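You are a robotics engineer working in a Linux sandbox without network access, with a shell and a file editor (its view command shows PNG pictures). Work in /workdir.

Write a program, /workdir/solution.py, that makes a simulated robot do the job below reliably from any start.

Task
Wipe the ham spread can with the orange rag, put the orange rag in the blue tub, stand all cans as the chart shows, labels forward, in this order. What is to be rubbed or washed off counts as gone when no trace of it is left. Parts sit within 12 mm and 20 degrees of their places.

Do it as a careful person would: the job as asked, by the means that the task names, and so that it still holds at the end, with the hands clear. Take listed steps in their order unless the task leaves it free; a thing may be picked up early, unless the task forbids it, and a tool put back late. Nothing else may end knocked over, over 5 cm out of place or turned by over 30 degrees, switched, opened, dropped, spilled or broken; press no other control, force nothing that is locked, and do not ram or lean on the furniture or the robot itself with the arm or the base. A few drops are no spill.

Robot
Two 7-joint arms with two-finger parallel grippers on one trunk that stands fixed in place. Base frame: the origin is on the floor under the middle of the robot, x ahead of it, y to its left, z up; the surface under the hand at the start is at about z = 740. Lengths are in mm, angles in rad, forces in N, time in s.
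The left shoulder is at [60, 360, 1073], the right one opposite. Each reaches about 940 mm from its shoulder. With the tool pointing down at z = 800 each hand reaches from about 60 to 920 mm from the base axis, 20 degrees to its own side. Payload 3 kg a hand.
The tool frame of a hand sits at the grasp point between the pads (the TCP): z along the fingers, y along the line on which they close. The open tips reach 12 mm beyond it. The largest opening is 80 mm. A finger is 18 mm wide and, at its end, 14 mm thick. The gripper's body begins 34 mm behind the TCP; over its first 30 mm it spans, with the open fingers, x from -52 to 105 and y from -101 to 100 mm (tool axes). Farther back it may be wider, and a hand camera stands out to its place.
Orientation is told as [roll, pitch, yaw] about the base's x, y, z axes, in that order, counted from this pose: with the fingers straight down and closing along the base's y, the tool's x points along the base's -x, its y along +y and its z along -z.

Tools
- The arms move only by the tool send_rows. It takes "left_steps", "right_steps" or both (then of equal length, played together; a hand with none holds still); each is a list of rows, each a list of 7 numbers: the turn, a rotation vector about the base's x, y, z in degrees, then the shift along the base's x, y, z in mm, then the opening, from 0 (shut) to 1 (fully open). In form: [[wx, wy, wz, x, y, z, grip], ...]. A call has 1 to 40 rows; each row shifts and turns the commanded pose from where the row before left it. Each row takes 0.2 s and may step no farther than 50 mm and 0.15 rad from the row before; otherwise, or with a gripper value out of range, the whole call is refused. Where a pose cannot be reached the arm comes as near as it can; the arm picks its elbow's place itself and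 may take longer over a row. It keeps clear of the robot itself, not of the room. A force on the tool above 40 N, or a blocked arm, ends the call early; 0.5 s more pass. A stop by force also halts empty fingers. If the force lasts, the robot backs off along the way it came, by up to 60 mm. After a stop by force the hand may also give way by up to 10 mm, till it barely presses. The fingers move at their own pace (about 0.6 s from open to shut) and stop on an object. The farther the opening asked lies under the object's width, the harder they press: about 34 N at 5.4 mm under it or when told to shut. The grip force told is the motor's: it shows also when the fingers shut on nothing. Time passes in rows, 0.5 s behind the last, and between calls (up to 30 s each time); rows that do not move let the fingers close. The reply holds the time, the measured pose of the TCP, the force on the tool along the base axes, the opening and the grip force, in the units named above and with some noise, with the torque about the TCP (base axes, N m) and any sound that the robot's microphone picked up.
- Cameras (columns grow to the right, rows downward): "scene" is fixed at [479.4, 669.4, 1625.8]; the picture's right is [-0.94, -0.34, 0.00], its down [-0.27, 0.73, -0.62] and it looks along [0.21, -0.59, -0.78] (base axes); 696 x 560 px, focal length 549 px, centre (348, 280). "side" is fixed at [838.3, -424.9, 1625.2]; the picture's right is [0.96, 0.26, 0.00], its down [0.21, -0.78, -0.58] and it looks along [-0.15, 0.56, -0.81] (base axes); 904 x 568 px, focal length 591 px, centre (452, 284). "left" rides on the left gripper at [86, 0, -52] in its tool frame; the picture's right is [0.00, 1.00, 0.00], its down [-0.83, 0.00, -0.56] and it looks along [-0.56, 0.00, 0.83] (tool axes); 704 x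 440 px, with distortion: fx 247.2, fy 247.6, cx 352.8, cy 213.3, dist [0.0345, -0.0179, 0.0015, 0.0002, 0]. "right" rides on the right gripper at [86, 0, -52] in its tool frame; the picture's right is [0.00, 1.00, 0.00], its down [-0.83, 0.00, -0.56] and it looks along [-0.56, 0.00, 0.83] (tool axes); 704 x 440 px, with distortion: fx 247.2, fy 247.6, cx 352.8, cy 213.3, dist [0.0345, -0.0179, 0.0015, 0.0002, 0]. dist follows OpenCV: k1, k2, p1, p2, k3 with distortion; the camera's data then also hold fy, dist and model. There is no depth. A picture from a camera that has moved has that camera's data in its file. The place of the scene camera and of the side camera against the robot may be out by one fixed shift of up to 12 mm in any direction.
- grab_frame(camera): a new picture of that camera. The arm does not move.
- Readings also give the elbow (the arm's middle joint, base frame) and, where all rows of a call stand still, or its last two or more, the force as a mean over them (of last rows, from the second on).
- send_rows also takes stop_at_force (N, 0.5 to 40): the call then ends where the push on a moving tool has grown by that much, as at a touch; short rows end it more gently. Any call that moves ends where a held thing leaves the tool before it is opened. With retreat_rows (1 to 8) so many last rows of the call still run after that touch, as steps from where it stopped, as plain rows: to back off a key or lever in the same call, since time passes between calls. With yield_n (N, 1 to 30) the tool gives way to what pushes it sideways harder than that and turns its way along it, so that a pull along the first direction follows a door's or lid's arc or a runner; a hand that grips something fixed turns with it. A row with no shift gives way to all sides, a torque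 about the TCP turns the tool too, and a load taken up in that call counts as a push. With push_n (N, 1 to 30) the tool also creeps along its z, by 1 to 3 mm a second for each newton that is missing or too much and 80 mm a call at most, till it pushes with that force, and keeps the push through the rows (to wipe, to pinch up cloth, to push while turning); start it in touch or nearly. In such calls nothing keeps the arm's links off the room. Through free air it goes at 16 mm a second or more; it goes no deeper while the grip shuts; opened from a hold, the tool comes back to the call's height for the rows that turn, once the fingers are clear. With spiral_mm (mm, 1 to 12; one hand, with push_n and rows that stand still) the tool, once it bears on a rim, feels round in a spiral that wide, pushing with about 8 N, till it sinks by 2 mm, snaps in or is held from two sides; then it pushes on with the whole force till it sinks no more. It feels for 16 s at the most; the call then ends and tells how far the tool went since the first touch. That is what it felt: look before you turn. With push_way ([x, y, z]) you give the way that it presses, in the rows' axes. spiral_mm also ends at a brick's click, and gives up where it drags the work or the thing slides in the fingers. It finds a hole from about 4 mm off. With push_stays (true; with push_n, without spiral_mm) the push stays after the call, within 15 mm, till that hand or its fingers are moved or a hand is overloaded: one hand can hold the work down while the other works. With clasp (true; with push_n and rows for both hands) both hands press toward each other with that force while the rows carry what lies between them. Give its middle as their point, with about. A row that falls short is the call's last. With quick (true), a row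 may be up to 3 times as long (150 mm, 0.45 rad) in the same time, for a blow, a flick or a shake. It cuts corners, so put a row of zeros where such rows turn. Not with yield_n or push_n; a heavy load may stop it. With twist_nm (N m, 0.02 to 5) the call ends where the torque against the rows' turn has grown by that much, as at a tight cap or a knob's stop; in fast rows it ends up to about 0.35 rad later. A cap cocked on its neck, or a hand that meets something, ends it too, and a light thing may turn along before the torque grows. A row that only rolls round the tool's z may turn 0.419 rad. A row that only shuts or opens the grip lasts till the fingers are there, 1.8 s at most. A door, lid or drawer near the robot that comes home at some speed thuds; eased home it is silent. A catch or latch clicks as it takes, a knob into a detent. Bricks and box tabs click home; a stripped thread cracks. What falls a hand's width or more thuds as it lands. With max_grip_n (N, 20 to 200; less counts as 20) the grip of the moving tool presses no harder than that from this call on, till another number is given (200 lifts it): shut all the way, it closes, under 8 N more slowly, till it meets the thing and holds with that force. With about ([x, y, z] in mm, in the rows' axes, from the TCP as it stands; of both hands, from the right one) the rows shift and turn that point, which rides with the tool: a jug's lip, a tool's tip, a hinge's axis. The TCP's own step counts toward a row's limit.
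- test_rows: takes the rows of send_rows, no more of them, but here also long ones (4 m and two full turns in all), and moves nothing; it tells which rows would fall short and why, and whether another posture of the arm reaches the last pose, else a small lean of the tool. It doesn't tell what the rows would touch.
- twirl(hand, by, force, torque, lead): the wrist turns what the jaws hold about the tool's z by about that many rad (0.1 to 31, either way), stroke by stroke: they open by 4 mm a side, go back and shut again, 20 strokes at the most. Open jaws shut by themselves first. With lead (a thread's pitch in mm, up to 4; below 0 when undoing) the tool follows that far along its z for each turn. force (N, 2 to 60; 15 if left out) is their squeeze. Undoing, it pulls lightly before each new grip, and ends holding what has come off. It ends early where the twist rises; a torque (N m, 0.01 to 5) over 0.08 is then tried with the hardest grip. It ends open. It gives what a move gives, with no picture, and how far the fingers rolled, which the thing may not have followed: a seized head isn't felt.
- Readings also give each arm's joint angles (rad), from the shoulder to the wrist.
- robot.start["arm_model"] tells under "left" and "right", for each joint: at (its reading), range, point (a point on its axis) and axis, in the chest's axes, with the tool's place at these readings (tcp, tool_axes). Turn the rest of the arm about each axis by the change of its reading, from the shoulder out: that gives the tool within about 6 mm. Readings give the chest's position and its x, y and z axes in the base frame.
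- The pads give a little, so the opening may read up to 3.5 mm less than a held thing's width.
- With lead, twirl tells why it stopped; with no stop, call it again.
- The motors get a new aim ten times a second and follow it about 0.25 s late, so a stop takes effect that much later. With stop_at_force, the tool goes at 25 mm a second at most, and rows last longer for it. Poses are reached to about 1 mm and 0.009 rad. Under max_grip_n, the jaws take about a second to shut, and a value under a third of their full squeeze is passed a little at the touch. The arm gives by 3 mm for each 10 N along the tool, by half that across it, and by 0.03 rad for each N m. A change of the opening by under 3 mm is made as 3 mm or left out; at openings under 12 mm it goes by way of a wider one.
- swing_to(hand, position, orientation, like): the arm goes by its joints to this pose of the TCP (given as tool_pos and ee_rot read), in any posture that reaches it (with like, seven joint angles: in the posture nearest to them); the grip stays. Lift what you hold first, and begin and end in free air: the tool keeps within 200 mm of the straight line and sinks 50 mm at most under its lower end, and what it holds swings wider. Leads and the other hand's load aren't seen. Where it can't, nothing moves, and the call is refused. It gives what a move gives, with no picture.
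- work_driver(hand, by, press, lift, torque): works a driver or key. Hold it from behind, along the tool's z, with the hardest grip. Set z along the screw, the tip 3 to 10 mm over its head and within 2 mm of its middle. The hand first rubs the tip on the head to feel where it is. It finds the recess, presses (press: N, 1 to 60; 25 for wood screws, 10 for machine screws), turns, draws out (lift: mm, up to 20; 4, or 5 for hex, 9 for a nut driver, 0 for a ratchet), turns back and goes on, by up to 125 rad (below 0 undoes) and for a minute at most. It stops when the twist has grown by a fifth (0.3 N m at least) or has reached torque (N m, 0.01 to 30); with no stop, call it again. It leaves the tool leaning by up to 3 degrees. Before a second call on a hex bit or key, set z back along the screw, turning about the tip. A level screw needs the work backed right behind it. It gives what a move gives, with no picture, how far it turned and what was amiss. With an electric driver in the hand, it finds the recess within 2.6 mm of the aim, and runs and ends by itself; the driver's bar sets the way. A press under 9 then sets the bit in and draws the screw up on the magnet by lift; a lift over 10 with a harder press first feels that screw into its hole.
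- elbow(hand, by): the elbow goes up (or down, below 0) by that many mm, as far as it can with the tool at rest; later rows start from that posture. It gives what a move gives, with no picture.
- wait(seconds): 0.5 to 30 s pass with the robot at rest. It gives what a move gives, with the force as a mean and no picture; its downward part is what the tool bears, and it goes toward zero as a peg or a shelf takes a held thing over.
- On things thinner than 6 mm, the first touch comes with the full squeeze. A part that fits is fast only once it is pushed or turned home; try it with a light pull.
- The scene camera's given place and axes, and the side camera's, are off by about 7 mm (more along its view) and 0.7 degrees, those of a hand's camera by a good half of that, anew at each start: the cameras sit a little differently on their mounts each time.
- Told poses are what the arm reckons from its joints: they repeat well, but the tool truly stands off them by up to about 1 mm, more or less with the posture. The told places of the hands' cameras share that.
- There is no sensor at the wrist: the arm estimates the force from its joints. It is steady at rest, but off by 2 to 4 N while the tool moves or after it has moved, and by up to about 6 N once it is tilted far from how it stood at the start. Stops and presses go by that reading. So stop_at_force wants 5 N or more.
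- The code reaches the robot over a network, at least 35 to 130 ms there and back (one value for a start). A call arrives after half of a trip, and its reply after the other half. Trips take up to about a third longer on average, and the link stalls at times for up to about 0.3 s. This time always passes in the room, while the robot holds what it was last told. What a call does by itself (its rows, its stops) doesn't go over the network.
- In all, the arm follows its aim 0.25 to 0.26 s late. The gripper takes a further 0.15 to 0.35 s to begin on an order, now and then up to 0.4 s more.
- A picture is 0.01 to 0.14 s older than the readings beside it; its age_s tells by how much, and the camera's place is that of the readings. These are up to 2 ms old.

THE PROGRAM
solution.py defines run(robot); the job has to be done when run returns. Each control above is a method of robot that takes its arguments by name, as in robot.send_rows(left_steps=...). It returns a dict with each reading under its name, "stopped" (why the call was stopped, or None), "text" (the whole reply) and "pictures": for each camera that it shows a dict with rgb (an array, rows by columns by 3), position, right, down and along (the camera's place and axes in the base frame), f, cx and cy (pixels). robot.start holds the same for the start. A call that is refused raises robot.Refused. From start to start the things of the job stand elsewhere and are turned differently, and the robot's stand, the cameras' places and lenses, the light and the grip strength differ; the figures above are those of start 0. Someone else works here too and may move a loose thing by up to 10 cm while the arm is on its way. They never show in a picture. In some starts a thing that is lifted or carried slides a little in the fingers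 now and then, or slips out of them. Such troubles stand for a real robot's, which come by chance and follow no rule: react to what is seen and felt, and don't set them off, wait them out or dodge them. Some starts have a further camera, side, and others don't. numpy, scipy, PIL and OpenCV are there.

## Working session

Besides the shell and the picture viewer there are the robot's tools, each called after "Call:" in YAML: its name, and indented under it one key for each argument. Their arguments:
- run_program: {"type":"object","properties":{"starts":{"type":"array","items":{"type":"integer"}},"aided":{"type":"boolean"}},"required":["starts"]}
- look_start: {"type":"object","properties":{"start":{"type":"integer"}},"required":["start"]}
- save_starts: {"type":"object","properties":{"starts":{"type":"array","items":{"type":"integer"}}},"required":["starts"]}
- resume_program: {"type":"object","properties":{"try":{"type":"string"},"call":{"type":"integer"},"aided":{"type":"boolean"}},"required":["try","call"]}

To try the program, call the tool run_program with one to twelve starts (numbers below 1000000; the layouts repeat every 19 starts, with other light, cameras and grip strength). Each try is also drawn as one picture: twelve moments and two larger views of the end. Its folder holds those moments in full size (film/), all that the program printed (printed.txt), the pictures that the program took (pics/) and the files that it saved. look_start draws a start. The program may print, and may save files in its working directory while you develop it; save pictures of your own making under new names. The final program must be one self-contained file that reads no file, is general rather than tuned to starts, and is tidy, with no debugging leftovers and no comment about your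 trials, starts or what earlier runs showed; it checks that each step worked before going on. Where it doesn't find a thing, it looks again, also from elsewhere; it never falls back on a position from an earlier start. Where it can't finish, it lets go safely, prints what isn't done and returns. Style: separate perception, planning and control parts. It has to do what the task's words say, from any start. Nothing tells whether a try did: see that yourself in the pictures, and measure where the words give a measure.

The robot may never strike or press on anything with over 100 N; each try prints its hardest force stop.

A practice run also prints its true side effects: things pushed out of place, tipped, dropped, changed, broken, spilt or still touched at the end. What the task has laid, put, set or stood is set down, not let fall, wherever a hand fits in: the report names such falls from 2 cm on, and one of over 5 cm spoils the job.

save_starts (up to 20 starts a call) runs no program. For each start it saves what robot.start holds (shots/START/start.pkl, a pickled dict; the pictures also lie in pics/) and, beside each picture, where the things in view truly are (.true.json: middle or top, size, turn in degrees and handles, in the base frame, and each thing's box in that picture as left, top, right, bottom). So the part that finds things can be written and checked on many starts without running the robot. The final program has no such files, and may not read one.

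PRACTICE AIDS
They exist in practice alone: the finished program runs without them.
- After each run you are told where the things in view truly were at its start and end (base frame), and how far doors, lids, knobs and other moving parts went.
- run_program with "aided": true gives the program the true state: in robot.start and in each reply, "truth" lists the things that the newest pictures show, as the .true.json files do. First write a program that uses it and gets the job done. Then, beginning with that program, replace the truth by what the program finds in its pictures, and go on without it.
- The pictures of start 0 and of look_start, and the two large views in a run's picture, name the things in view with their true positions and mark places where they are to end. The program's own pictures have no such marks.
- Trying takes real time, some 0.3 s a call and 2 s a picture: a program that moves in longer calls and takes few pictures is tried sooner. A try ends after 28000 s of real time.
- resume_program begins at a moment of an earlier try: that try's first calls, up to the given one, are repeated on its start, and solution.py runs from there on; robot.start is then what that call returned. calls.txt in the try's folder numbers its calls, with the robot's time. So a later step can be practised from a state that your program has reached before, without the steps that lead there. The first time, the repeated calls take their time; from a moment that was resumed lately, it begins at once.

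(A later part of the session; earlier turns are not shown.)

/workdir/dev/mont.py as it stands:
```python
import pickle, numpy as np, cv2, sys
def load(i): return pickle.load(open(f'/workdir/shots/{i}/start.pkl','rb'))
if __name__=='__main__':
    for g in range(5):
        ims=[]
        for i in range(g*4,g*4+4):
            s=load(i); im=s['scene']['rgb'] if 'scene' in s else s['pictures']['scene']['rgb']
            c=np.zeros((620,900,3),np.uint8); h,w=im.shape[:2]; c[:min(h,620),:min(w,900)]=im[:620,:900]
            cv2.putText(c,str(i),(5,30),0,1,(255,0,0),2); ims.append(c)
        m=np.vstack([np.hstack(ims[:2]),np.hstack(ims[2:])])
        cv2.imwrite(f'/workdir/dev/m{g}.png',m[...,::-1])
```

View /workdir/dev/m0.png

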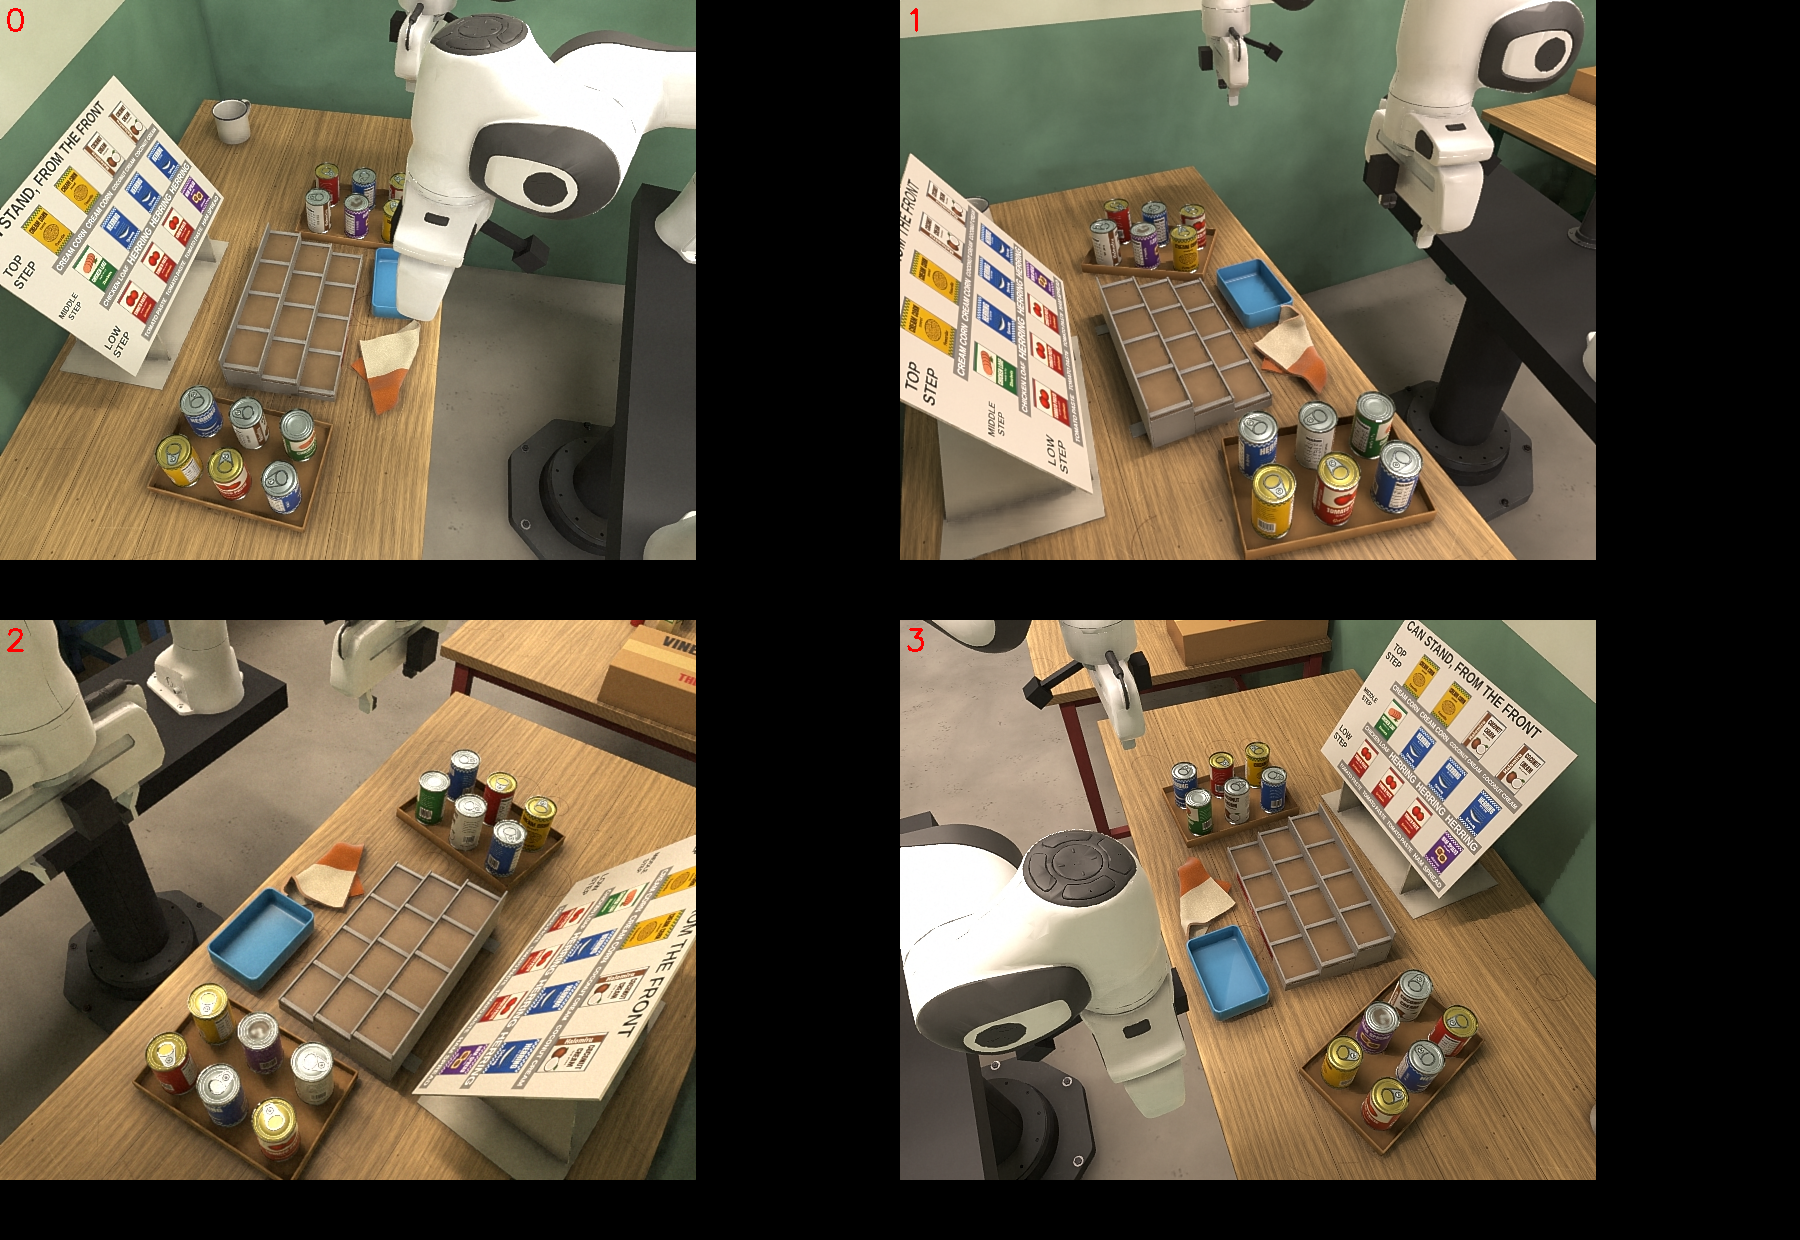

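View /workdir/dev/m1.png

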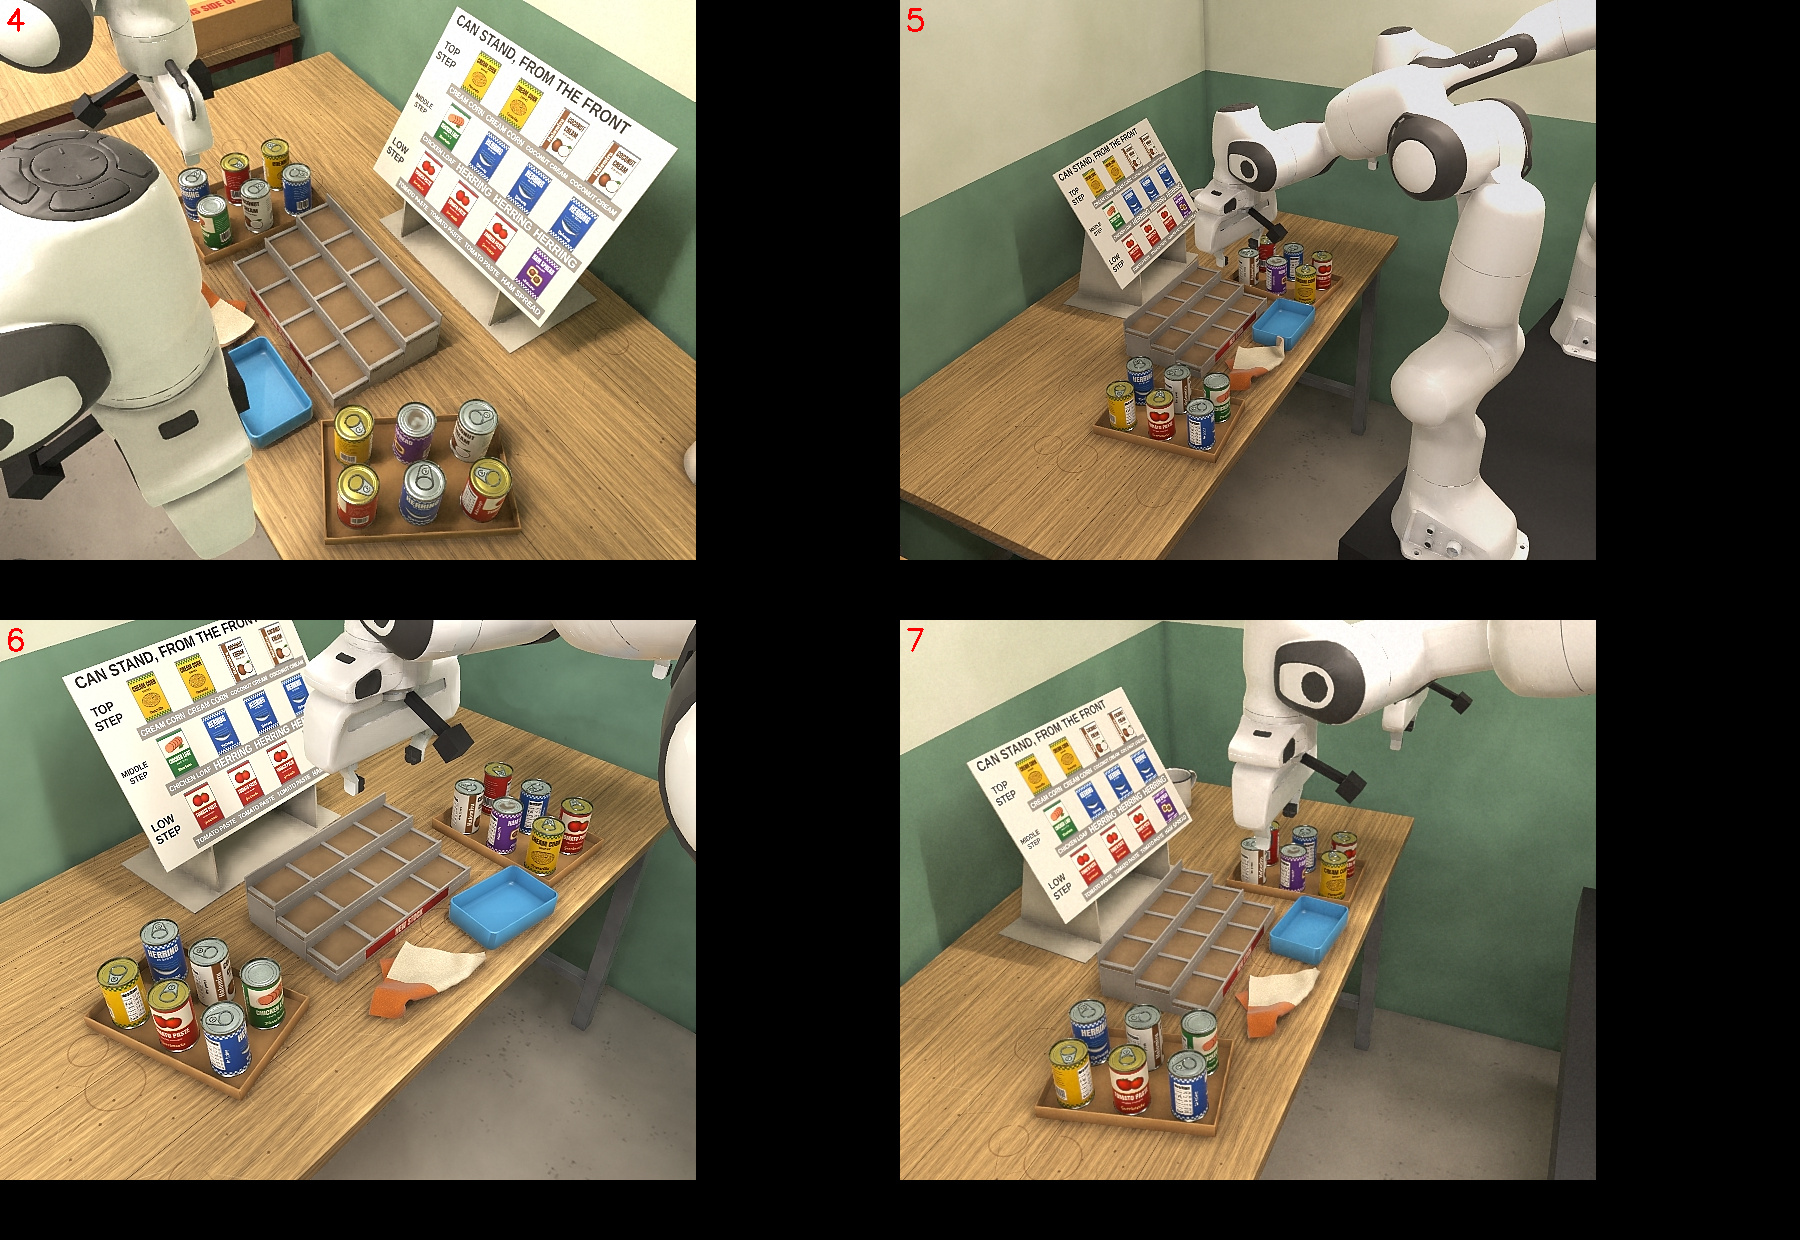

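```bash
cd /workdir; python3 -c "
import json,glob
for i in range(20):
    T={}
    for f in glob.glob(f'shots/{i}/pics/*.true.json'):
        for t in json.load(open(f))['things']:
            T[(t['name'],tuple(t.get('centre',t.get('top'))))]=t
    print('==',i)
    cans=[t for t in T.values() if t['name'].endswith(' can')]
    from collections import Counter
    print('  ',dict(Counter(t['name'][:-4] for t in cans)), set(tuple(t['size']) for t in cans), set(tuple(t['foot_top_z']) for t in cans), 'x',min(t['centre'][0] for t in cans),max(t['centre'][0] for t in cans),'y',min(t['centre'][1] for t in cans),max(t['centre'][1] for t in cans))
    print('  ','; '.join(f\"{t['name']} {[int(v) for v in t.get('centre',t.get('top'))]} {[int(v) for v in t.get('size',[])]} {t.get('yaw')}\" for t in T.values() if not t['name'].endswith(' can')))
"
```

```text
== 0
   {'ham spread': 1, 'cream corn': 2, 'tomato paste': 3, 'herring': 3, 'coconut cream': 2, 'chicken loaf': 1} {(54.0, 54.0, 88.0)} {(744.0, 832.0)} x 659.0 842.0 y -207.0 480.0
   orange rag [578, 182, 750] [] None; rag tub [614, 9, 744] [144, 94] -75.0; right delivery tray [753, -153, 751] [170, 255, 22] -81.0; blue tub [614, 9, 760] [150, 100, 40] -75.0
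== 1
   {'ham spread': 1, 'cream corn': 2, 'tomato paste': 3, 'herring': 3, 'coconut cream': 2, 'chicken loaf': 1} {(54.0, 54.0, 88.0)} {(744.0, 832.0)} x 550.0 891.0 y -251.0 468.0
   orange rag [597, 179, 751] [] None; rag tub [627, 23, 744] [144, 94] -80.0; right delivery tray [798, -182, 751] [170, 255, 22] -112.0; left delivery tray [634, 423, 751] [170, 255, 22] -92.0
== 2
   {'ham spread': 1, 'cream corn': 2, 'tomato paste': 3, 'herring': 3, 'coconut cream': 2, 'chicken loaf': 1} {(54.0, 54.0, 88.0)} {(744.0, 832.0)} x 643.0 822.0 y -284.0 429.0
   orange rag [593, 110, 751] [] None; rag tub [596, -52, 744] [144, 94] -88.0; left delivery tray [734, 375, 751] [170, 255, 22] -99.0; right delivery tray [731, -231, 751] [170, 255, 22] -83.0
== 3
   {'ham spread': 1, 'cream corn': 2, 'tomato paste': 3, 'herring': 3, 'coconut cream': 2, 'chicken loaf': 1} {(54.0, 54.0, 88.0)} {(744.0, 832.0)} x 683.0 884.0 y -435.0 305.0
   orange rag [616, 46, 750] [] None; rag tub [603, -128, 744] [144, 94] -90.0; blue tub [603, -128, 760] [150, 100, 40] -90.0
== 4
   {'ham spread': 1, 'cream corn': 2, 'tomato paste': 3, 'herring': 3, 'coconut cream': 2, 'chicken loaf': 1} {(54.0, 54.0, 88.0)} {(744.0, 832.0)} x 667.0 866.0 y -359.0 358.0
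   orange rag [617, 94, 751] [] None; rag tub [630, -64, 744] [144, 94] -86.0; blue tub [630, -64, 760] [150, 100, 40] -86.0; left delivery tray [782, 314, 751] [170, 255, 22] -89.0
== 5
   {'ham spread': 1, 'cream corn': 2, 'tomato paste': 3, 'herring': 3, 'coconut cream': 2, 'chicken loaf': 1} {(54.0, 54.0, 88.0)} {(744.0, 832.0)} x 498.0 824.0 y -163.0 523.0
   orange rag [571, 214, 751] [] None; rag tub [609, 60, 744] [144, 94] -78.0; left delivery tray [590, 455, 751] [170, 255, 22] -69.0; blue tub [609, 60, 760] [150, 100, 40] -78.0
== 6
   {'ham spread': 1, 'cream corn': 2, 'tomato paste': 3, 'herring': 3, 'coconut cream': 2, 'chicken loaf': 1} {(54.0, 54.0, 88.0)} {(744.0, 832.0)} x 640.0 855.0 y -305.0 461.0
   orange rag [601, 118, 749] [] None; rag tub [609, -77, 744] [144, 94] -95.0; right delivery tray [724, -262, 751] [170, 255, 22] -89.0; blue tub [609, -77, 760] [150, 100, 40] -95.0
== 7
   {'ham spread': 1, 'cream corn': 2, 'tomato paste': 3, 'herring': 3, 'coconut cream': 2, 'chicken loaf': 1} {(54.0, 54.0, 88.0)} {(744.0, 832.0)} x 629.0 829.0 y -347.0 388.0
   orange rag [617, 83, 749] [] None; rag tub [624, -109, 744] [144, 94] -95.0; right delivery tray [714, -300, 751] [170, 255, 22] -87.0; blue tub [624, -109, 760] [150, 100, 40] -95.0
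== 8
   {'ham spread': 1, 'cream corn': 2, 'tomato paste': 3, 'herring': 3, 'coconut cream': 2, 'chicken loaf': 1} {(54.0, 54.0, 88.0)} {(744.0, 832.0)} x 656.0 864.0 y -312.0 386.0
   orange rag [607, 109, 751] [] None; rag tub [604, -56, 744] [144, 94] -84.0; right delivery tray [743, -262, 751] [170, 255, 22] -96.0; left delivery tray [778, 337, 751] [170, 255, 22] -95.0
== 9
   {'ham spread': 1, 'cream corn': 2, 'tomato paste': 3, 'herring': 3, 'coconut cream': 2, 'chicken loaf': 1} {(54.0, 54.0, 88.0)} {(744.0, 832.0)} x 573.0 866.0 y -318.0 308.0
   orange rag [603, 68, 751] [] None; rag tub [603, -91, 744] [144, 94] -91.0; right delivery tray [657, -274, 751] [170, 255, 22] -88.0; left delivery tray [781, 260, 751] [170, 255, 22] -86.0
== 10
   {'ham spread': 1, 'cream corn': 2, 'tomato paste': 3, 'herring': 3, 'coconut cream': 2, 'chicken loaf': 1} {(54.0, 54.0, 88.0)} {(744.0, 832.0)} x 652.0 855.0 y -344.0 427.0
   orange rag [596, 105, 750] [] None; rag tub [603, -66, 744] [144, 94] -89.0; left delivery tray [744, 359, 751] [170, 255, 22] -70.0; blue tub [603, -66, 760] [150, 100, 40] -89.0
== 11
   {'ham spread': 1, 'cream corn': 2, 'tomato paste': 3, 'herring': 3, 'coconut cream': 2, 'chicken loaf': 1} {(54.0, 54.0, 88.0)} {(744.0, 832.0)} x 597.0 862.0 y -572.0 162.0
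   orange rag [612, -85, 750] [] None; rag tub [585, -253, 744] [144, 94] -100.0; blue tub [585, -253, 760] [150, 100, 40] -100.0; left delivery tray [770, 97, 751] [170, 255, 22] -107.0
== 12
   {'ham spread': 1, 'cream corn': 2, 'tomato paste': 3, 'herring': 3, 'coconut cream': 2, 'chicken loaf': 1} {(54.0, 54.0, 88.0)} {(744.0, 832.0)} x 609.0 885.0 y -346.0 430.0
   orange rag [600, 105, 751] [] None; rag tub [611, -54, 744] [144, 94] -87.0; blue tub [611, -54, 760] [150, 100, 40] -87.0; left delivery tray [702, 356, 751] [170, 255, 22] -64.0
== 13
   {'ham spread': 1, 'cream corn': 2, 'tomato paste': 3, 'herring': 3, 'coconut cream': 2, 'chicken loaf': 1} {(54.0, 54.0, 88.0)} {(744.0, 832.0)} x 626.0 863.0 y -268.0 440.0
   orange rag [592, 118, 751] [] None; rag tub [609, -40, 744] [144, 94] -85.0; right delivery tray [709, -225, 751] [170, 255, 22] -90.0; left delivery tray [773, 379, 751] [170, 255, 22] -104.0
== 14
   {'ham spread': 1, 'cream corn': 2, 'tomato paste': 3, 'herring': 3, 'coconut cream': 2, 'chicken loaf': 1} {(54.0, 54.0, 88.0)} {(744.0, 832.0)} x 607.0 927.0 y -496.0 231.0
   orange rag [618, -39, 750] [] None; rag tub [593, -215, 744] [144, 94] -100.0; blue tub [593, -215, 760] [150, 100, 40] -100.0; right delivery tray [697, -437, 751] [170, 255, 22] -102.0
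== 15
   {'ham spread': 1, 'cream corn': 2, 'tomato paste': 3, 'herring': 3, 'coconut cream': 2, 'chicken loaf': 1} {(54.0, 54.0, 88.0)} {(744.0, 832.0)} x 632.0 833.0 y -340.0 407.0
   orange rag [599, 91, 751] [] None; rag tub [609, -74, 744] [144, 94] -87.0; left delivery tray [746, 356, 751] [170, 255, 22] -97.0; blue tub [609, -74, 760] [150, 100, 40] -87.0
== 16
   {'ham spread': 1, 'cream corn': 2, 'tomato paste': 3, 'herring': 3, 'coconut cream': 2, 'chicken loaf': 1} {(54.0, 54.0, 88.0)} {(744.0, 832.0)} x 648.0 872.0 y -269.0 511.0
   orange rag [581, 175, 750] [] None; rag tub [623, 13, 744] [144, 94] -78.0; right delivery tray [779, -193, 751] [170, 255, 22] -62.0
== 17
   {'ham spread': 1, 'cream corn': 2, 'tomato paste': 3, 'herring': 3, 'coconut cream': 2, 'chicken loaf': 1} {(54.0, 54.0, 88.0)} {(744.0, 832.0)} x 641.0 873.0 y -319.0 415.0
   orange rag [599, 132, 751] [] None; rag tub [615, -27, 744] [144, 94] -85.0; right delivery tray [734, -247, 751] [170, 255, 22] -115.0; blue tub [615, -27, 760] [150, 100, 40] -85.0
== 18
   {'ham spread': 1, 'cream corn': 2, 'tomato paste': 3, 'herring': 3, 'coconut cream': 2, 'chicken loaf': 1} {(54.0, 54.0, 88.0)} {(744.0, 832.0)} x 598.0 780.0 y -349.0 348.0
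   orange rag [611, 62, 751] [] None; rag tub [613, -97, 744] [144, 94] -90.0; right delivery tray [686, -296, 751] [170, 255, 22] -98.0; blue tub [613, -97, 760] [150, 100, 40] -90.0
== 19
   {'ham spread': 1, 'cream corn': 2, 'tomato paste': 3, 'herring': 3, 'coconut cream': 2, 'chicken loaf': 1} {(54.0, 54.0, 88.0)} {(744.0, 832.0)} x 659.0 842.0 y -207.0 480.0
   orange rag [578, 182, 750] [] None; rag tub [614, 9, 744] [144, 94] -75.0; right delivery tray [753, -153, 751] [170, 255, 22] -81.0; blue tub [614, 9, 760] [150, 100, 40] -75.0
```

```bash
cd /workdir; cat > dev/mont2.py <<'E'
import sys; sys.path.insert(0,'/workdir/dev')
from mont import *
ims=[]
for i in range(8,20):
    s=load(i); im=s['pictures']['scene']['rgb'].copy()
    im=cv2.resize(im,(600,483),interpolation=cv2.INTER_AREA)
    cv2.putText(im,str(i),(5,30),0,1,(255,0,0),2); ims.append(im)
m=np.vstack([np.hstack(ims[k:k+3]) for k in range(0,12,3)])
cv2.imwrite('/workdir/dev/m2.png',m[...,::-1])
E
python3 dev/mont2.py
```

```text
(no output)
```

View /workdir/dev/m2.png

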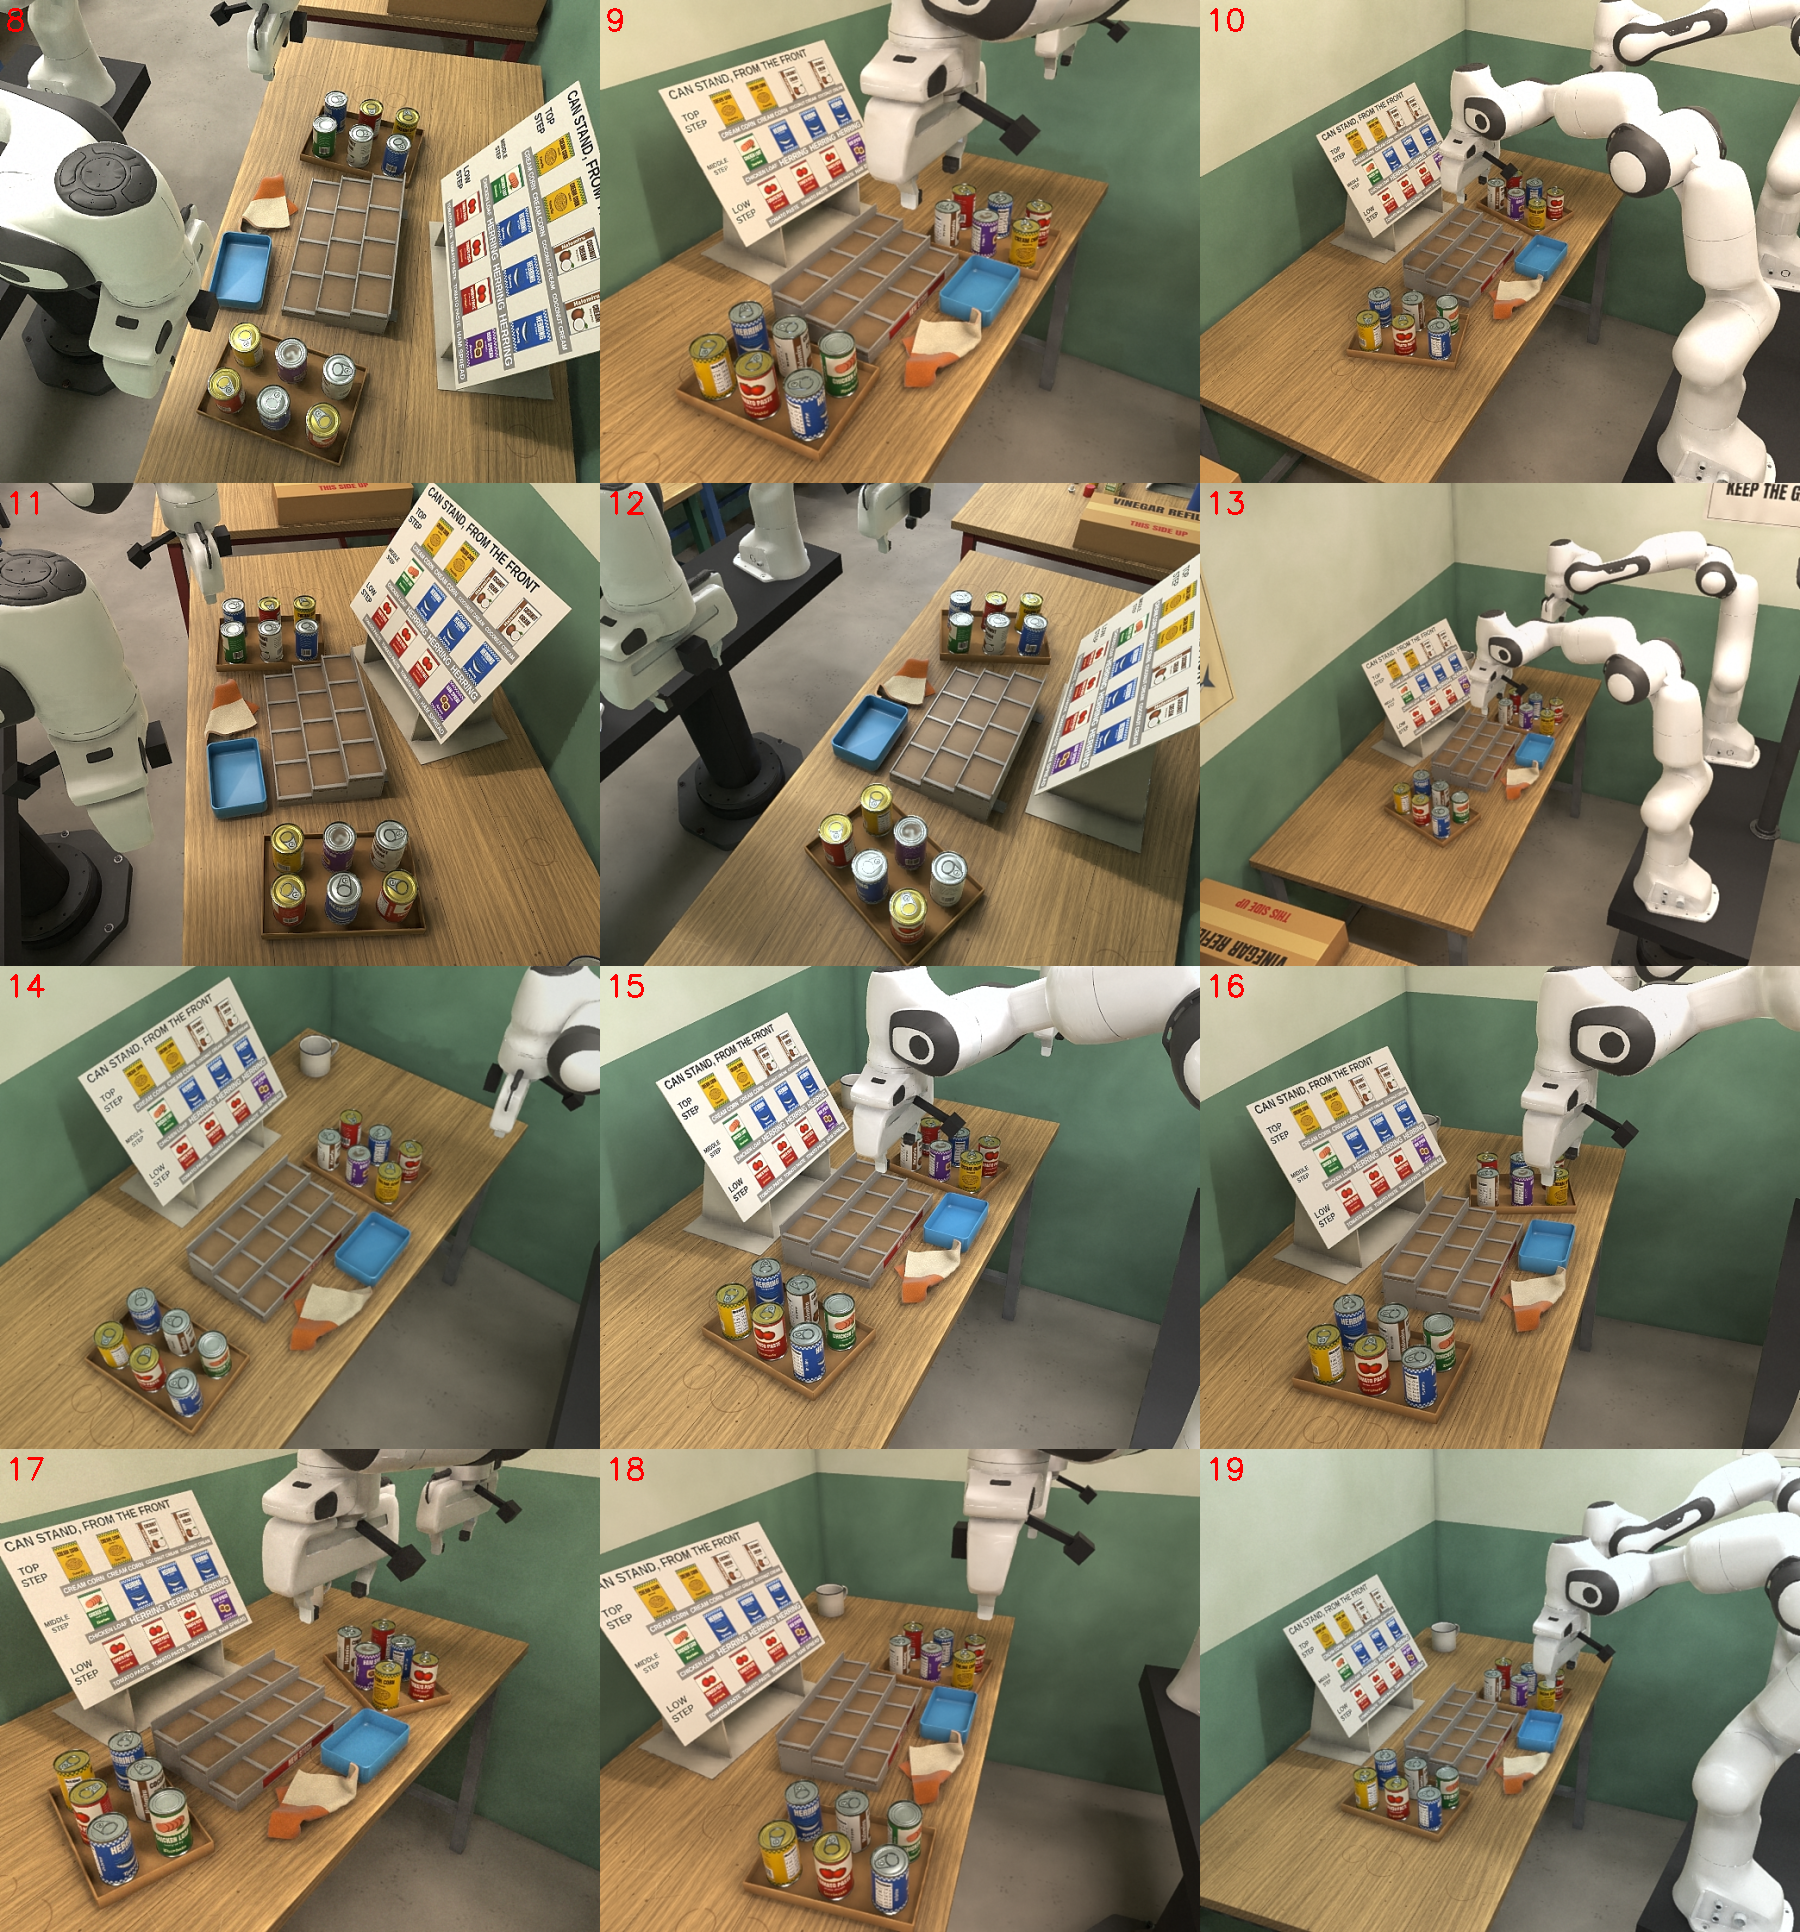

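```bash
cd /workdir; cat > dev/base.py <<'E'
import numpy as np, cv2, pickle, json
from scipy.spatial.transform import Rotation as Rot
R0=np.diag([-1.,1,-1])
def rot(yaw=0,tilt=0,roll=0):
    "yaw deg about z; tilt>0: fingers point along -tool x side (forward at yaw 0)"
    return Rot.from_euler('xyz',[roll,-tilt,yaw],degrees=True).as_matrix()@R0
class Bot:
    def __init__(s,robot):
        s.r=robot; s.last=robot.start; s.grip={h:robot.start[h+'_finger_gap']/80 for h in('left','right')}; s.pics=[]
    def pose(s,h):
        return np.array(s.last[h+'_tool_pos']), Rot.from_euler('xyz',s.last[h+'_ee_rot']).as_matrix()@R0
    def rows(s,h,p,R,step=40,turn=0.14,start=None):
        p0,Ra=start or s.pose(h); R=Ra if R is None else R
        d=np.array(p,float)-p0; w=Rot.from_matrix(R@Ra.T).as_rotvec()
        n=int(max(1,np.ceil(np.linalg.norm(d)/step),np.ceil(np.linalg.norm(w)/turn)))
        return [[*np.degrees(w/n),*(d/n),s.grip[h]]]*n
    def send(s,h,rows,**k):
        rows=[[float(v) for v in r] for r in rows]
        for i in range(0,len(rows),40):
            s.last=s.r.send_rows(**{h+'_steps':rows[i:i+40]},**k)
            if s.last['stopped']: print('STOP',s.last['stopped']); break
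        return s.last
    def move(s,h,p,R=None,step=40,turn=0.14,**k):
        s.send(h,s.rows(h,p,R,step,turn),**k)
        q,Q=s.pose(h); e=np.linalg.norm(q-p); a=0 if R is None else np.degrees(Rot.from_matrix(R@Q.T).magnitude())
        if e>2 or a>1: print('short',h,np.round(p),round(e,1),round(a,1),s.last[h+'_joint angles'])
        return s.last
    def jaw(s,h,mm,**k):
        s.grip[h]=mm/80; s.send(h,[[0,0,0,0,0,0,s.grip[h]]],**k); return s.last[h+'_finger_gap']
    def snap(s,c,tag=''):
        r=s.r.grab_frame(camera=c); p=dict(r['pictures'][c]); p['cam']=c; p['tag']=tag; p['truth']=r.get('truth')
        p['state']={k:v for k,v in s.last.items() if k not in('pictures','text','truth','arm_model')}
        s.pics.append(p); return p
    def save(s,n='pics.pkl'): pickle.dump(s.pics,open(n,'wb'))
E
cat > dev/x1.py <<'E'
import time,os
def run(robot):
    b=Bot(robot); print(os.getcwd(), os.listdir('.'), os.cpu_count())
    T=robot.start['truth']; T=T['things'] if isinstance(T,dict) else T
    ham=[t for t in T if t['name']=='ham spread can'][0]; c=np.array(ham['centre'])
    t=time.time()
    r=b.move('right',[c[0]-20,c[1],900],rot()); print(r['text']); print(list(r.keys()), time.time()-t); t=time.time()
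    r=robot.grab_frame(camera='right'); print(r['text'], list(r.keys()), time.time()-t)
    b.snap('right','ham')
    b.move('right',[c[0],c[1],860],rot()); b.snap('right','ham')
    b.move('right',[c[0]+10,c[1],880],rot(0,-25)); b.snap('right','ham')
    b.move('right',[700,-100,950],rot(20,0)); b.snap('right','stand')
    b.move('right',[740,50,920],rot(20,0)); b.snap('right','stand')
    b.move('right',[760,100,920],rot(10,35)); b.snap('right','chart')
    b.move('right',[850,120,980],rot(10,35)); b.snap('right','chart')
    b.move('right',[550,-300,1000],rot(0,0))
    b.move('left',[590,180,900],rot(0,0)); b.snap('left','rag')
    b.move('left',[610,180,850],rot(0,-20)); b.snap('left','rag')
    b.move('left',[650,100,1000],rot(-90,0)); b.move('right',[650,-200,1000],rot(90,35)); b.snap('right','hand')
    b.move('left',[650,100,1000],rot(0,0)); b.snap('right','hand')
    b.move('left',[650,100,1000],rot(90,0)); b.snap('right','hand')
    print(robot.test_rows(right_steps=[[0,0,0,400,0,0,1]]))
    b.save()
E
cat dev/base.py dev/x1.py > solution.py
```

```text
(no output)
```

Call:
run_program:
  starts: [0]
  aided: true

```text
start 0: the program ran to its end; ended at 32 s after 28 calls; force stops 0; side effects: none; picture: runs/002_start0/film.png
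truly, at the start (base frame, mm): ham spread can middle [747.0, -111.0, 788.0], turned -66.0 degrees; orange rag middle [578.0, 182.0, 750.0], its own corners [[566.0, 286.0, 749.0], [642.0, 209.0, 743.0], [561.0, 75.0, 750.0], [645.0, 158.0, 752.0]], 54% lying open; rag tub top [614.0, 9.0, 744.0], turned -75.0 degrees; cream corn can middle [824.0, 480.0, 788.0], turned 26.0 degrees; tomato paste can middle [742.0, 471.0, 788.0], turned -154.0 degrees; herring can middle [659.0, 462.0, 788.0], turned -49.0 degrees; herring can middle [833.0, 397.0, 788.0], turned -129.0 degrees; coconut cream can middle [751.0, 388.0, 788.0], turned -69.0 degrees; chicken loaf can middle [668.0, 379.0, 788.0], turned -104.0 degrees; coconut cream can middle [829.0, -99.0, 788.0], turned -71.0 degrees; cream corn can middle [665.0, -124.0, 788.0], turned -141.0 degrees; tomato paste can middle [842.0, -182.0, 788.0], turned 69.0 degrees; herring can middle [760.0, -195.0, 788.0], turned -1.0 degrees; tomato paste can middle [678.0, -207.0, 788.0], turned -116.0 degrees; right delivery tray middle [753.0, -153.0, 751.0], turned -81.0 degrees; blue tub middle [614.0, 9.0, 760.0], turned -75.0 degrees
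truly, at the end (base frame, mm): ham spread can middle [747.0, -111.0, 788.0], turned -66.0 degrees; orange rag middle [578.0, 182.0, 750.0], its own corners [[566.0, 286.0, 749.0], [642.0, 209.0, 743.0], [561.0, 75.0, 750.0], [645.0, 158.0, 752.0]], 54% lying open; rag tub top [614.0, 9.0, 744.0], turned -75.0 degrees; cream corn can middle [824.0, 480.0, 788.0], turned 26.0 degrees; tomato paste can middle [742.0, 471.0, 788.0], turned -154.0 degrees; herring can middle [659.0, 462.0, 788.0], turned -49.0 degrees; herring can middle [833.0, 397.0, 788.0], turned -129.0 degrees; coconut cream can middle [751.0, 388.0, 788.0], turned -69.0 degrees; chicken loaf can middle [668.0, 379.0, 788.0], turned -104.0 degrees; coconut cream can middle [829.0, -99.0, 788.0], turned -71.0 degrees; cream corn can middle [665.0, -124.0, 788.0], turned -141.0 degrees; tomato paste can middle [842.0, -182.0, 788.0], turned 69.0 degrees; herring can middle [760.0, -195.0, 788.0], turned -1.0 degrees; tomato paste can middle [678.0, -207.0, 788.0], turned -116.0 degrees; blue tub middle [614.0, 9.0, 760.0], turned -75.0 degrees; right delivery tray middle [753.0, -153.0, 751.0], turned -81.0 degrees
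; no clear posture reaches the last pose from here)', 'truth': [{'name': 'ham spread can', 'centre': [747.0, -111.0, 788.0], 'size': [54.0, 54.0, 88.0], 'yaw': -66.0, 'tilt': 0, 'foot_top_z': [744.0, 832.0]}, {'name': 'orange rag', 'centre': [578.0, 182.0, 750.0], 'corners': [[561.0, 75.0, 750.0], [642.0, 209.0, 743.0], [566.0, 286.0, 749.0], [553.0, 79.0, 749.0]], 'top_z': 769.0, 'own_corners': [[566.0, 286.0, 749.0], [642.0, 209.0, 743.0], [561.0, 75.0, 750.0], [645.0, 158.0, 752.0]], 'lies_open': 0.54}, {'name': 'rag tub', 'top': [614.0, 9.0, 744.0], 'size': [144.0, 94.0], 'yaw': -75.0}, {'name': 'cream corn can', 'centre': [824.0, 480.0, 788.0], 'size': [54.0, 54.0, 88.0], 'yaw': 26.0, 'tilt': 0, 'foot_top_z': [744.0, 832.0]}, {'name': 'tomato paste can', 'centre': [742.0, 471.0, 788.0], 'size': [54.0, 54.0, 88.0], 'yaw': -154.0, 'tilt': 0, 'foot_top_z': [744.0, 832.0]}, {'name': 'herring can', 'centre': [659.0, 462.0, 788.0], 'size': [54.0, 54.0, 88.0], 'yaw': -49.0, 'tilt': 0, 'foot_top_z': [744.0, 832.0]}, {'name': 'herring can', 'centre': [833.0, 397.0, 788.0], 'size': [54.0, 54.0, 88.0], 'yaw': -129.0, 'tilt': 0, 'foot_top_z': [744.0, 832.0]}, {'name': 'coconut cream can', 'centre': [751.0, 388.0, 788.0], 'size': [54.0, 54.0, 88.0], 'yaw': -69.0, 'tilt': 0, 'foot_top_z': [744.0, 832.0]}, {'name': 'chicken loaf can', 'centre': [668.0, 379.0, 788.0], 'size': [54.0, 54.0, 88.0], 'yaw': -104.0, 'tilt': 0, 'foot_top_z': [744.0, 832.0]}, {'name': 'coconut cream can', 'centre': [829.0, -99.0, 788.0], 'size': [54.0, 54.0, 88.0], 'yaw': -71.0, 'tilt': 0, 'foot_top_z': [744.0, 832.0]}, {'name': 'cream corn can', 'centre': [665.0, -124.0, 788.0], 'size': [54.0, 54.0, 88.0], 'yaw': -141.0, 'tilt': 0, 'foot_top_z': [744.0, 832.0]}, {'name': 'tomato paste can', 'centre': [842.0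, -182.0, 788.0], 'size': [54.0, 54.0, 88.0], 'yaw': 69.0, 'tilt': 0, 'foot_top_z': [744.0, 832.0]}, {'name': 'herring can', 'centre': [760.0, -195.0, 788.0], 'size': [54.0, 54.0, 88.0], 'yaw': -1.0, 'tilt': 0, 'foot_top_z': [744.0, 832.0]}, {'name': 'tomato paste can', 'centre': [678.0, -207.0, 788.0], 'size': [54.0, 54.0, 88.0], 'yaw': -116.0, 'tilt': 0, 'foot_top_z': [744.0, 832.0]}, {'name': 'blue tub', 'centre': [614.0, 9.0, 760.0], 'size': [150.0, 100.0, 40.0], 'yaw': -75.0, 'tilt': 0, 'foot_top_z': [740.0, 780.0]}, {'name': 'right delivery tray', 'centre': [753.0, -153.0, 751.0], 'size': [170.0, 255.0, 22.0], 'yaw': -81.0, 'tilt': 0, 'foot_top_z': [740.0, 762.0]}], 'pictures': {}}
```

```bash
cd /workdir/runs/002_start0; ls . pics; cut -c1-700 printed.txt; cat calls.txt | cut -c1-150 | head -8
```

```text
.:
calls.txt
film
film.png
pics
pics.pkl
printed.txt
solution.py

pics:
000_left.json
000_left.png
000_right.json
000_right.png
000_scene.json
000_scene.png
000_side.json
000_side.png
002_right.json
002_right.png
003_right.json
003_right.png
005_right.json
005_right.png
007_right.json
007_right.png
010_right.json
010_right.png
012_right.json
012_right.png
014_right.json
014_right.png
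017_right.json
017_right.png
021_left.json
021_left.png
023_left.json
023_left.png
027_right.json
027_right.png
029_right.json
029_right.png
032_right.json
032_right.png
/workdir/runs/002_start0 ['.link', 'solution.py', 'printed.txt', 'pics'] 2
time_s: 2.0
left_tool_pos: [516.9, 267.6, 1137.9]
left_ee_rot: [0.0, 0.002, -0.002]
left_ft_force: [-0.1, -0.1, -1.1]
left_moment: [0.14, -0.03, -0.18]
left_finger_gap: 80.0
left_grasp_force: 0.2
left_joint angles: [0.099, -0.288, 0.091, 2.208, 0.028, 1.222, 0.176]
left_elbow: [48.0, 354.2, 1398.9]
right_tool_pos: [726.7, -111.0, 900.4]
right_ee_rot: [0.0, 0.0, 0.002]
right_ft_force: [0.5, -0.3, -0.1]
right_moment: [-0.08, -0.13, -0.12]
right_finger_gap: 80.0
right_grasp_force: 0.0
right_joint angles: [0.29, 0.688, 0.086, 1.508, -0.068, 0.948, 0.394]
right_elbow: [311.1, -277.9, 1265.0]
right joints allow a turn about the tool's z of: [1.92, -4.363]
chest position: [-0.1, 0.0, 1073.1]
chest axes: [[1.0, 0.0, 0.0001], [0.0, 1.0, 0.0], [-0.0001, 0.0, 1.0]]
['stopped', 'text', 'time_s', 'left_tool_pos', 'left_ee_rot', 'left_ft_force', 'left_moment', 'left_finger_gap', 'left_grasp_force', 'left_joint angles', 'left_elbow', 'right_tool_pos', 'right_ee_rot', 'right_ft_force', 'right_moment', 'right_finger_gap', 'right_grasp_force', 'right_joint angles', 'right_elbow', "right joints allow a turn about the tool's z of", 'chest position', 'chest axes', 'truth', 'pictures'] 1.0913245677947998
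taken ['stopped', 'text', 'taken', 'truth', 'pictures'] 0.6687479019165039
short right [ 757. -111.  880.] 4.7 5.7 [0.288, 1.332, 0.113, 0.372, 0.0, 1.756, 0.33]
short right [850 120 980] 26.0 0.1 [0.609, 1.276, -0.086, 0.49, -0.218, 0.827, 0.538]
{'stopped': None, 'text': 'right hand would fall short: row 1 (row 1: the arm is stretched; short by 192.0 mm and 0.0 rad; no clear posture reaches the last pose from here)', 'right hand would fall short': 'row 1 (row 1: the arm is stretched; short by 192.0 mm and 0.0 rad; no clear posture reaches the last pose from here)', 'truth': [{'name': 'ham spread can', 'centre': [747.0, -111.0, 788.0], 'size': [54.0, 54.0, 88.0], 'yaw': -66.0, 'tilt': 0, 'foot_top_z': [744.0, 832.0]}, {'name': 'orange rag', 'centre': [578.0, 182.0, 750.0], 'corners': [[561.0, 75.0, 750.0], [642.0, 209.0, 743.0], [566.0, 286.0, 749.0], [553.0, 79.0, 749.0]], 'top_z': 769.0, 'own_corners': [[566.0, 286.0, 749.0], [642.
1 2.0 s send_rows
2 2.1 s grab_frame
3 2.1 s grab_frame
4 3.1 s send_rows
5 3.2 s grab_frame
6 4.7 s send_rows
7 4.7 s grab_frame
8 6.5 s send_rows
```

```bash
cd /workdir; cat > dev/show.py <<'E'
import pickle,sys,numpy as np,cv2
def sheet(ims,cols,out='/workdir/dev/v.png',labels=None,scale=1):
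    h=max(i.shape[0] for i in ims); w=max(i.shape[1] for i in ims)
    rows=-(-len(ims)//cols); m=np.zeros((rows*h,cols*w,3),np.uint8)
    for k,i in enumerate(ims):
        i=np.ascontiguousarray(i).copy()
        if i.ndim==2: i=np.dstack([i]*3)
        if labels is not None: cv2.putText(i,str(labels[k]),(3,16),0,0.55,(255,0,255),2)
        m[k//cols*h:k//cols*h+i.shape[0],k%cols*w:k%cols*w+i.shape[1]]=i
    if scale!=1: m=cv2.resize(m,None,fx=scale,fy=scale,interpolation=cv2.INTER_AREA if scale<1 else cv2.INTER_CUBIC)
    cv2.imwrite(out,m[...,::-1])
if __name__=='__main__':
    P=pickle.load(open(sys.argv[1],'rb')); idx=eval(sys.argv[2]) if len(sys.argv)>2 else range(len(P))
    sheet([P[i]['rgb'] for i in idx],int(sys.argv[3]) if len(sys.argv)>3 else 2,labels=[f"{i} {P[i].get('tag','')}" for i in idx],scale=float(sys.argv[4]) if len(sys.argv)>4 else 1)
E
python3 dev/show.py runs/002_start0/pics.pkl "range(12)" 3
```

```text
(no output)
```

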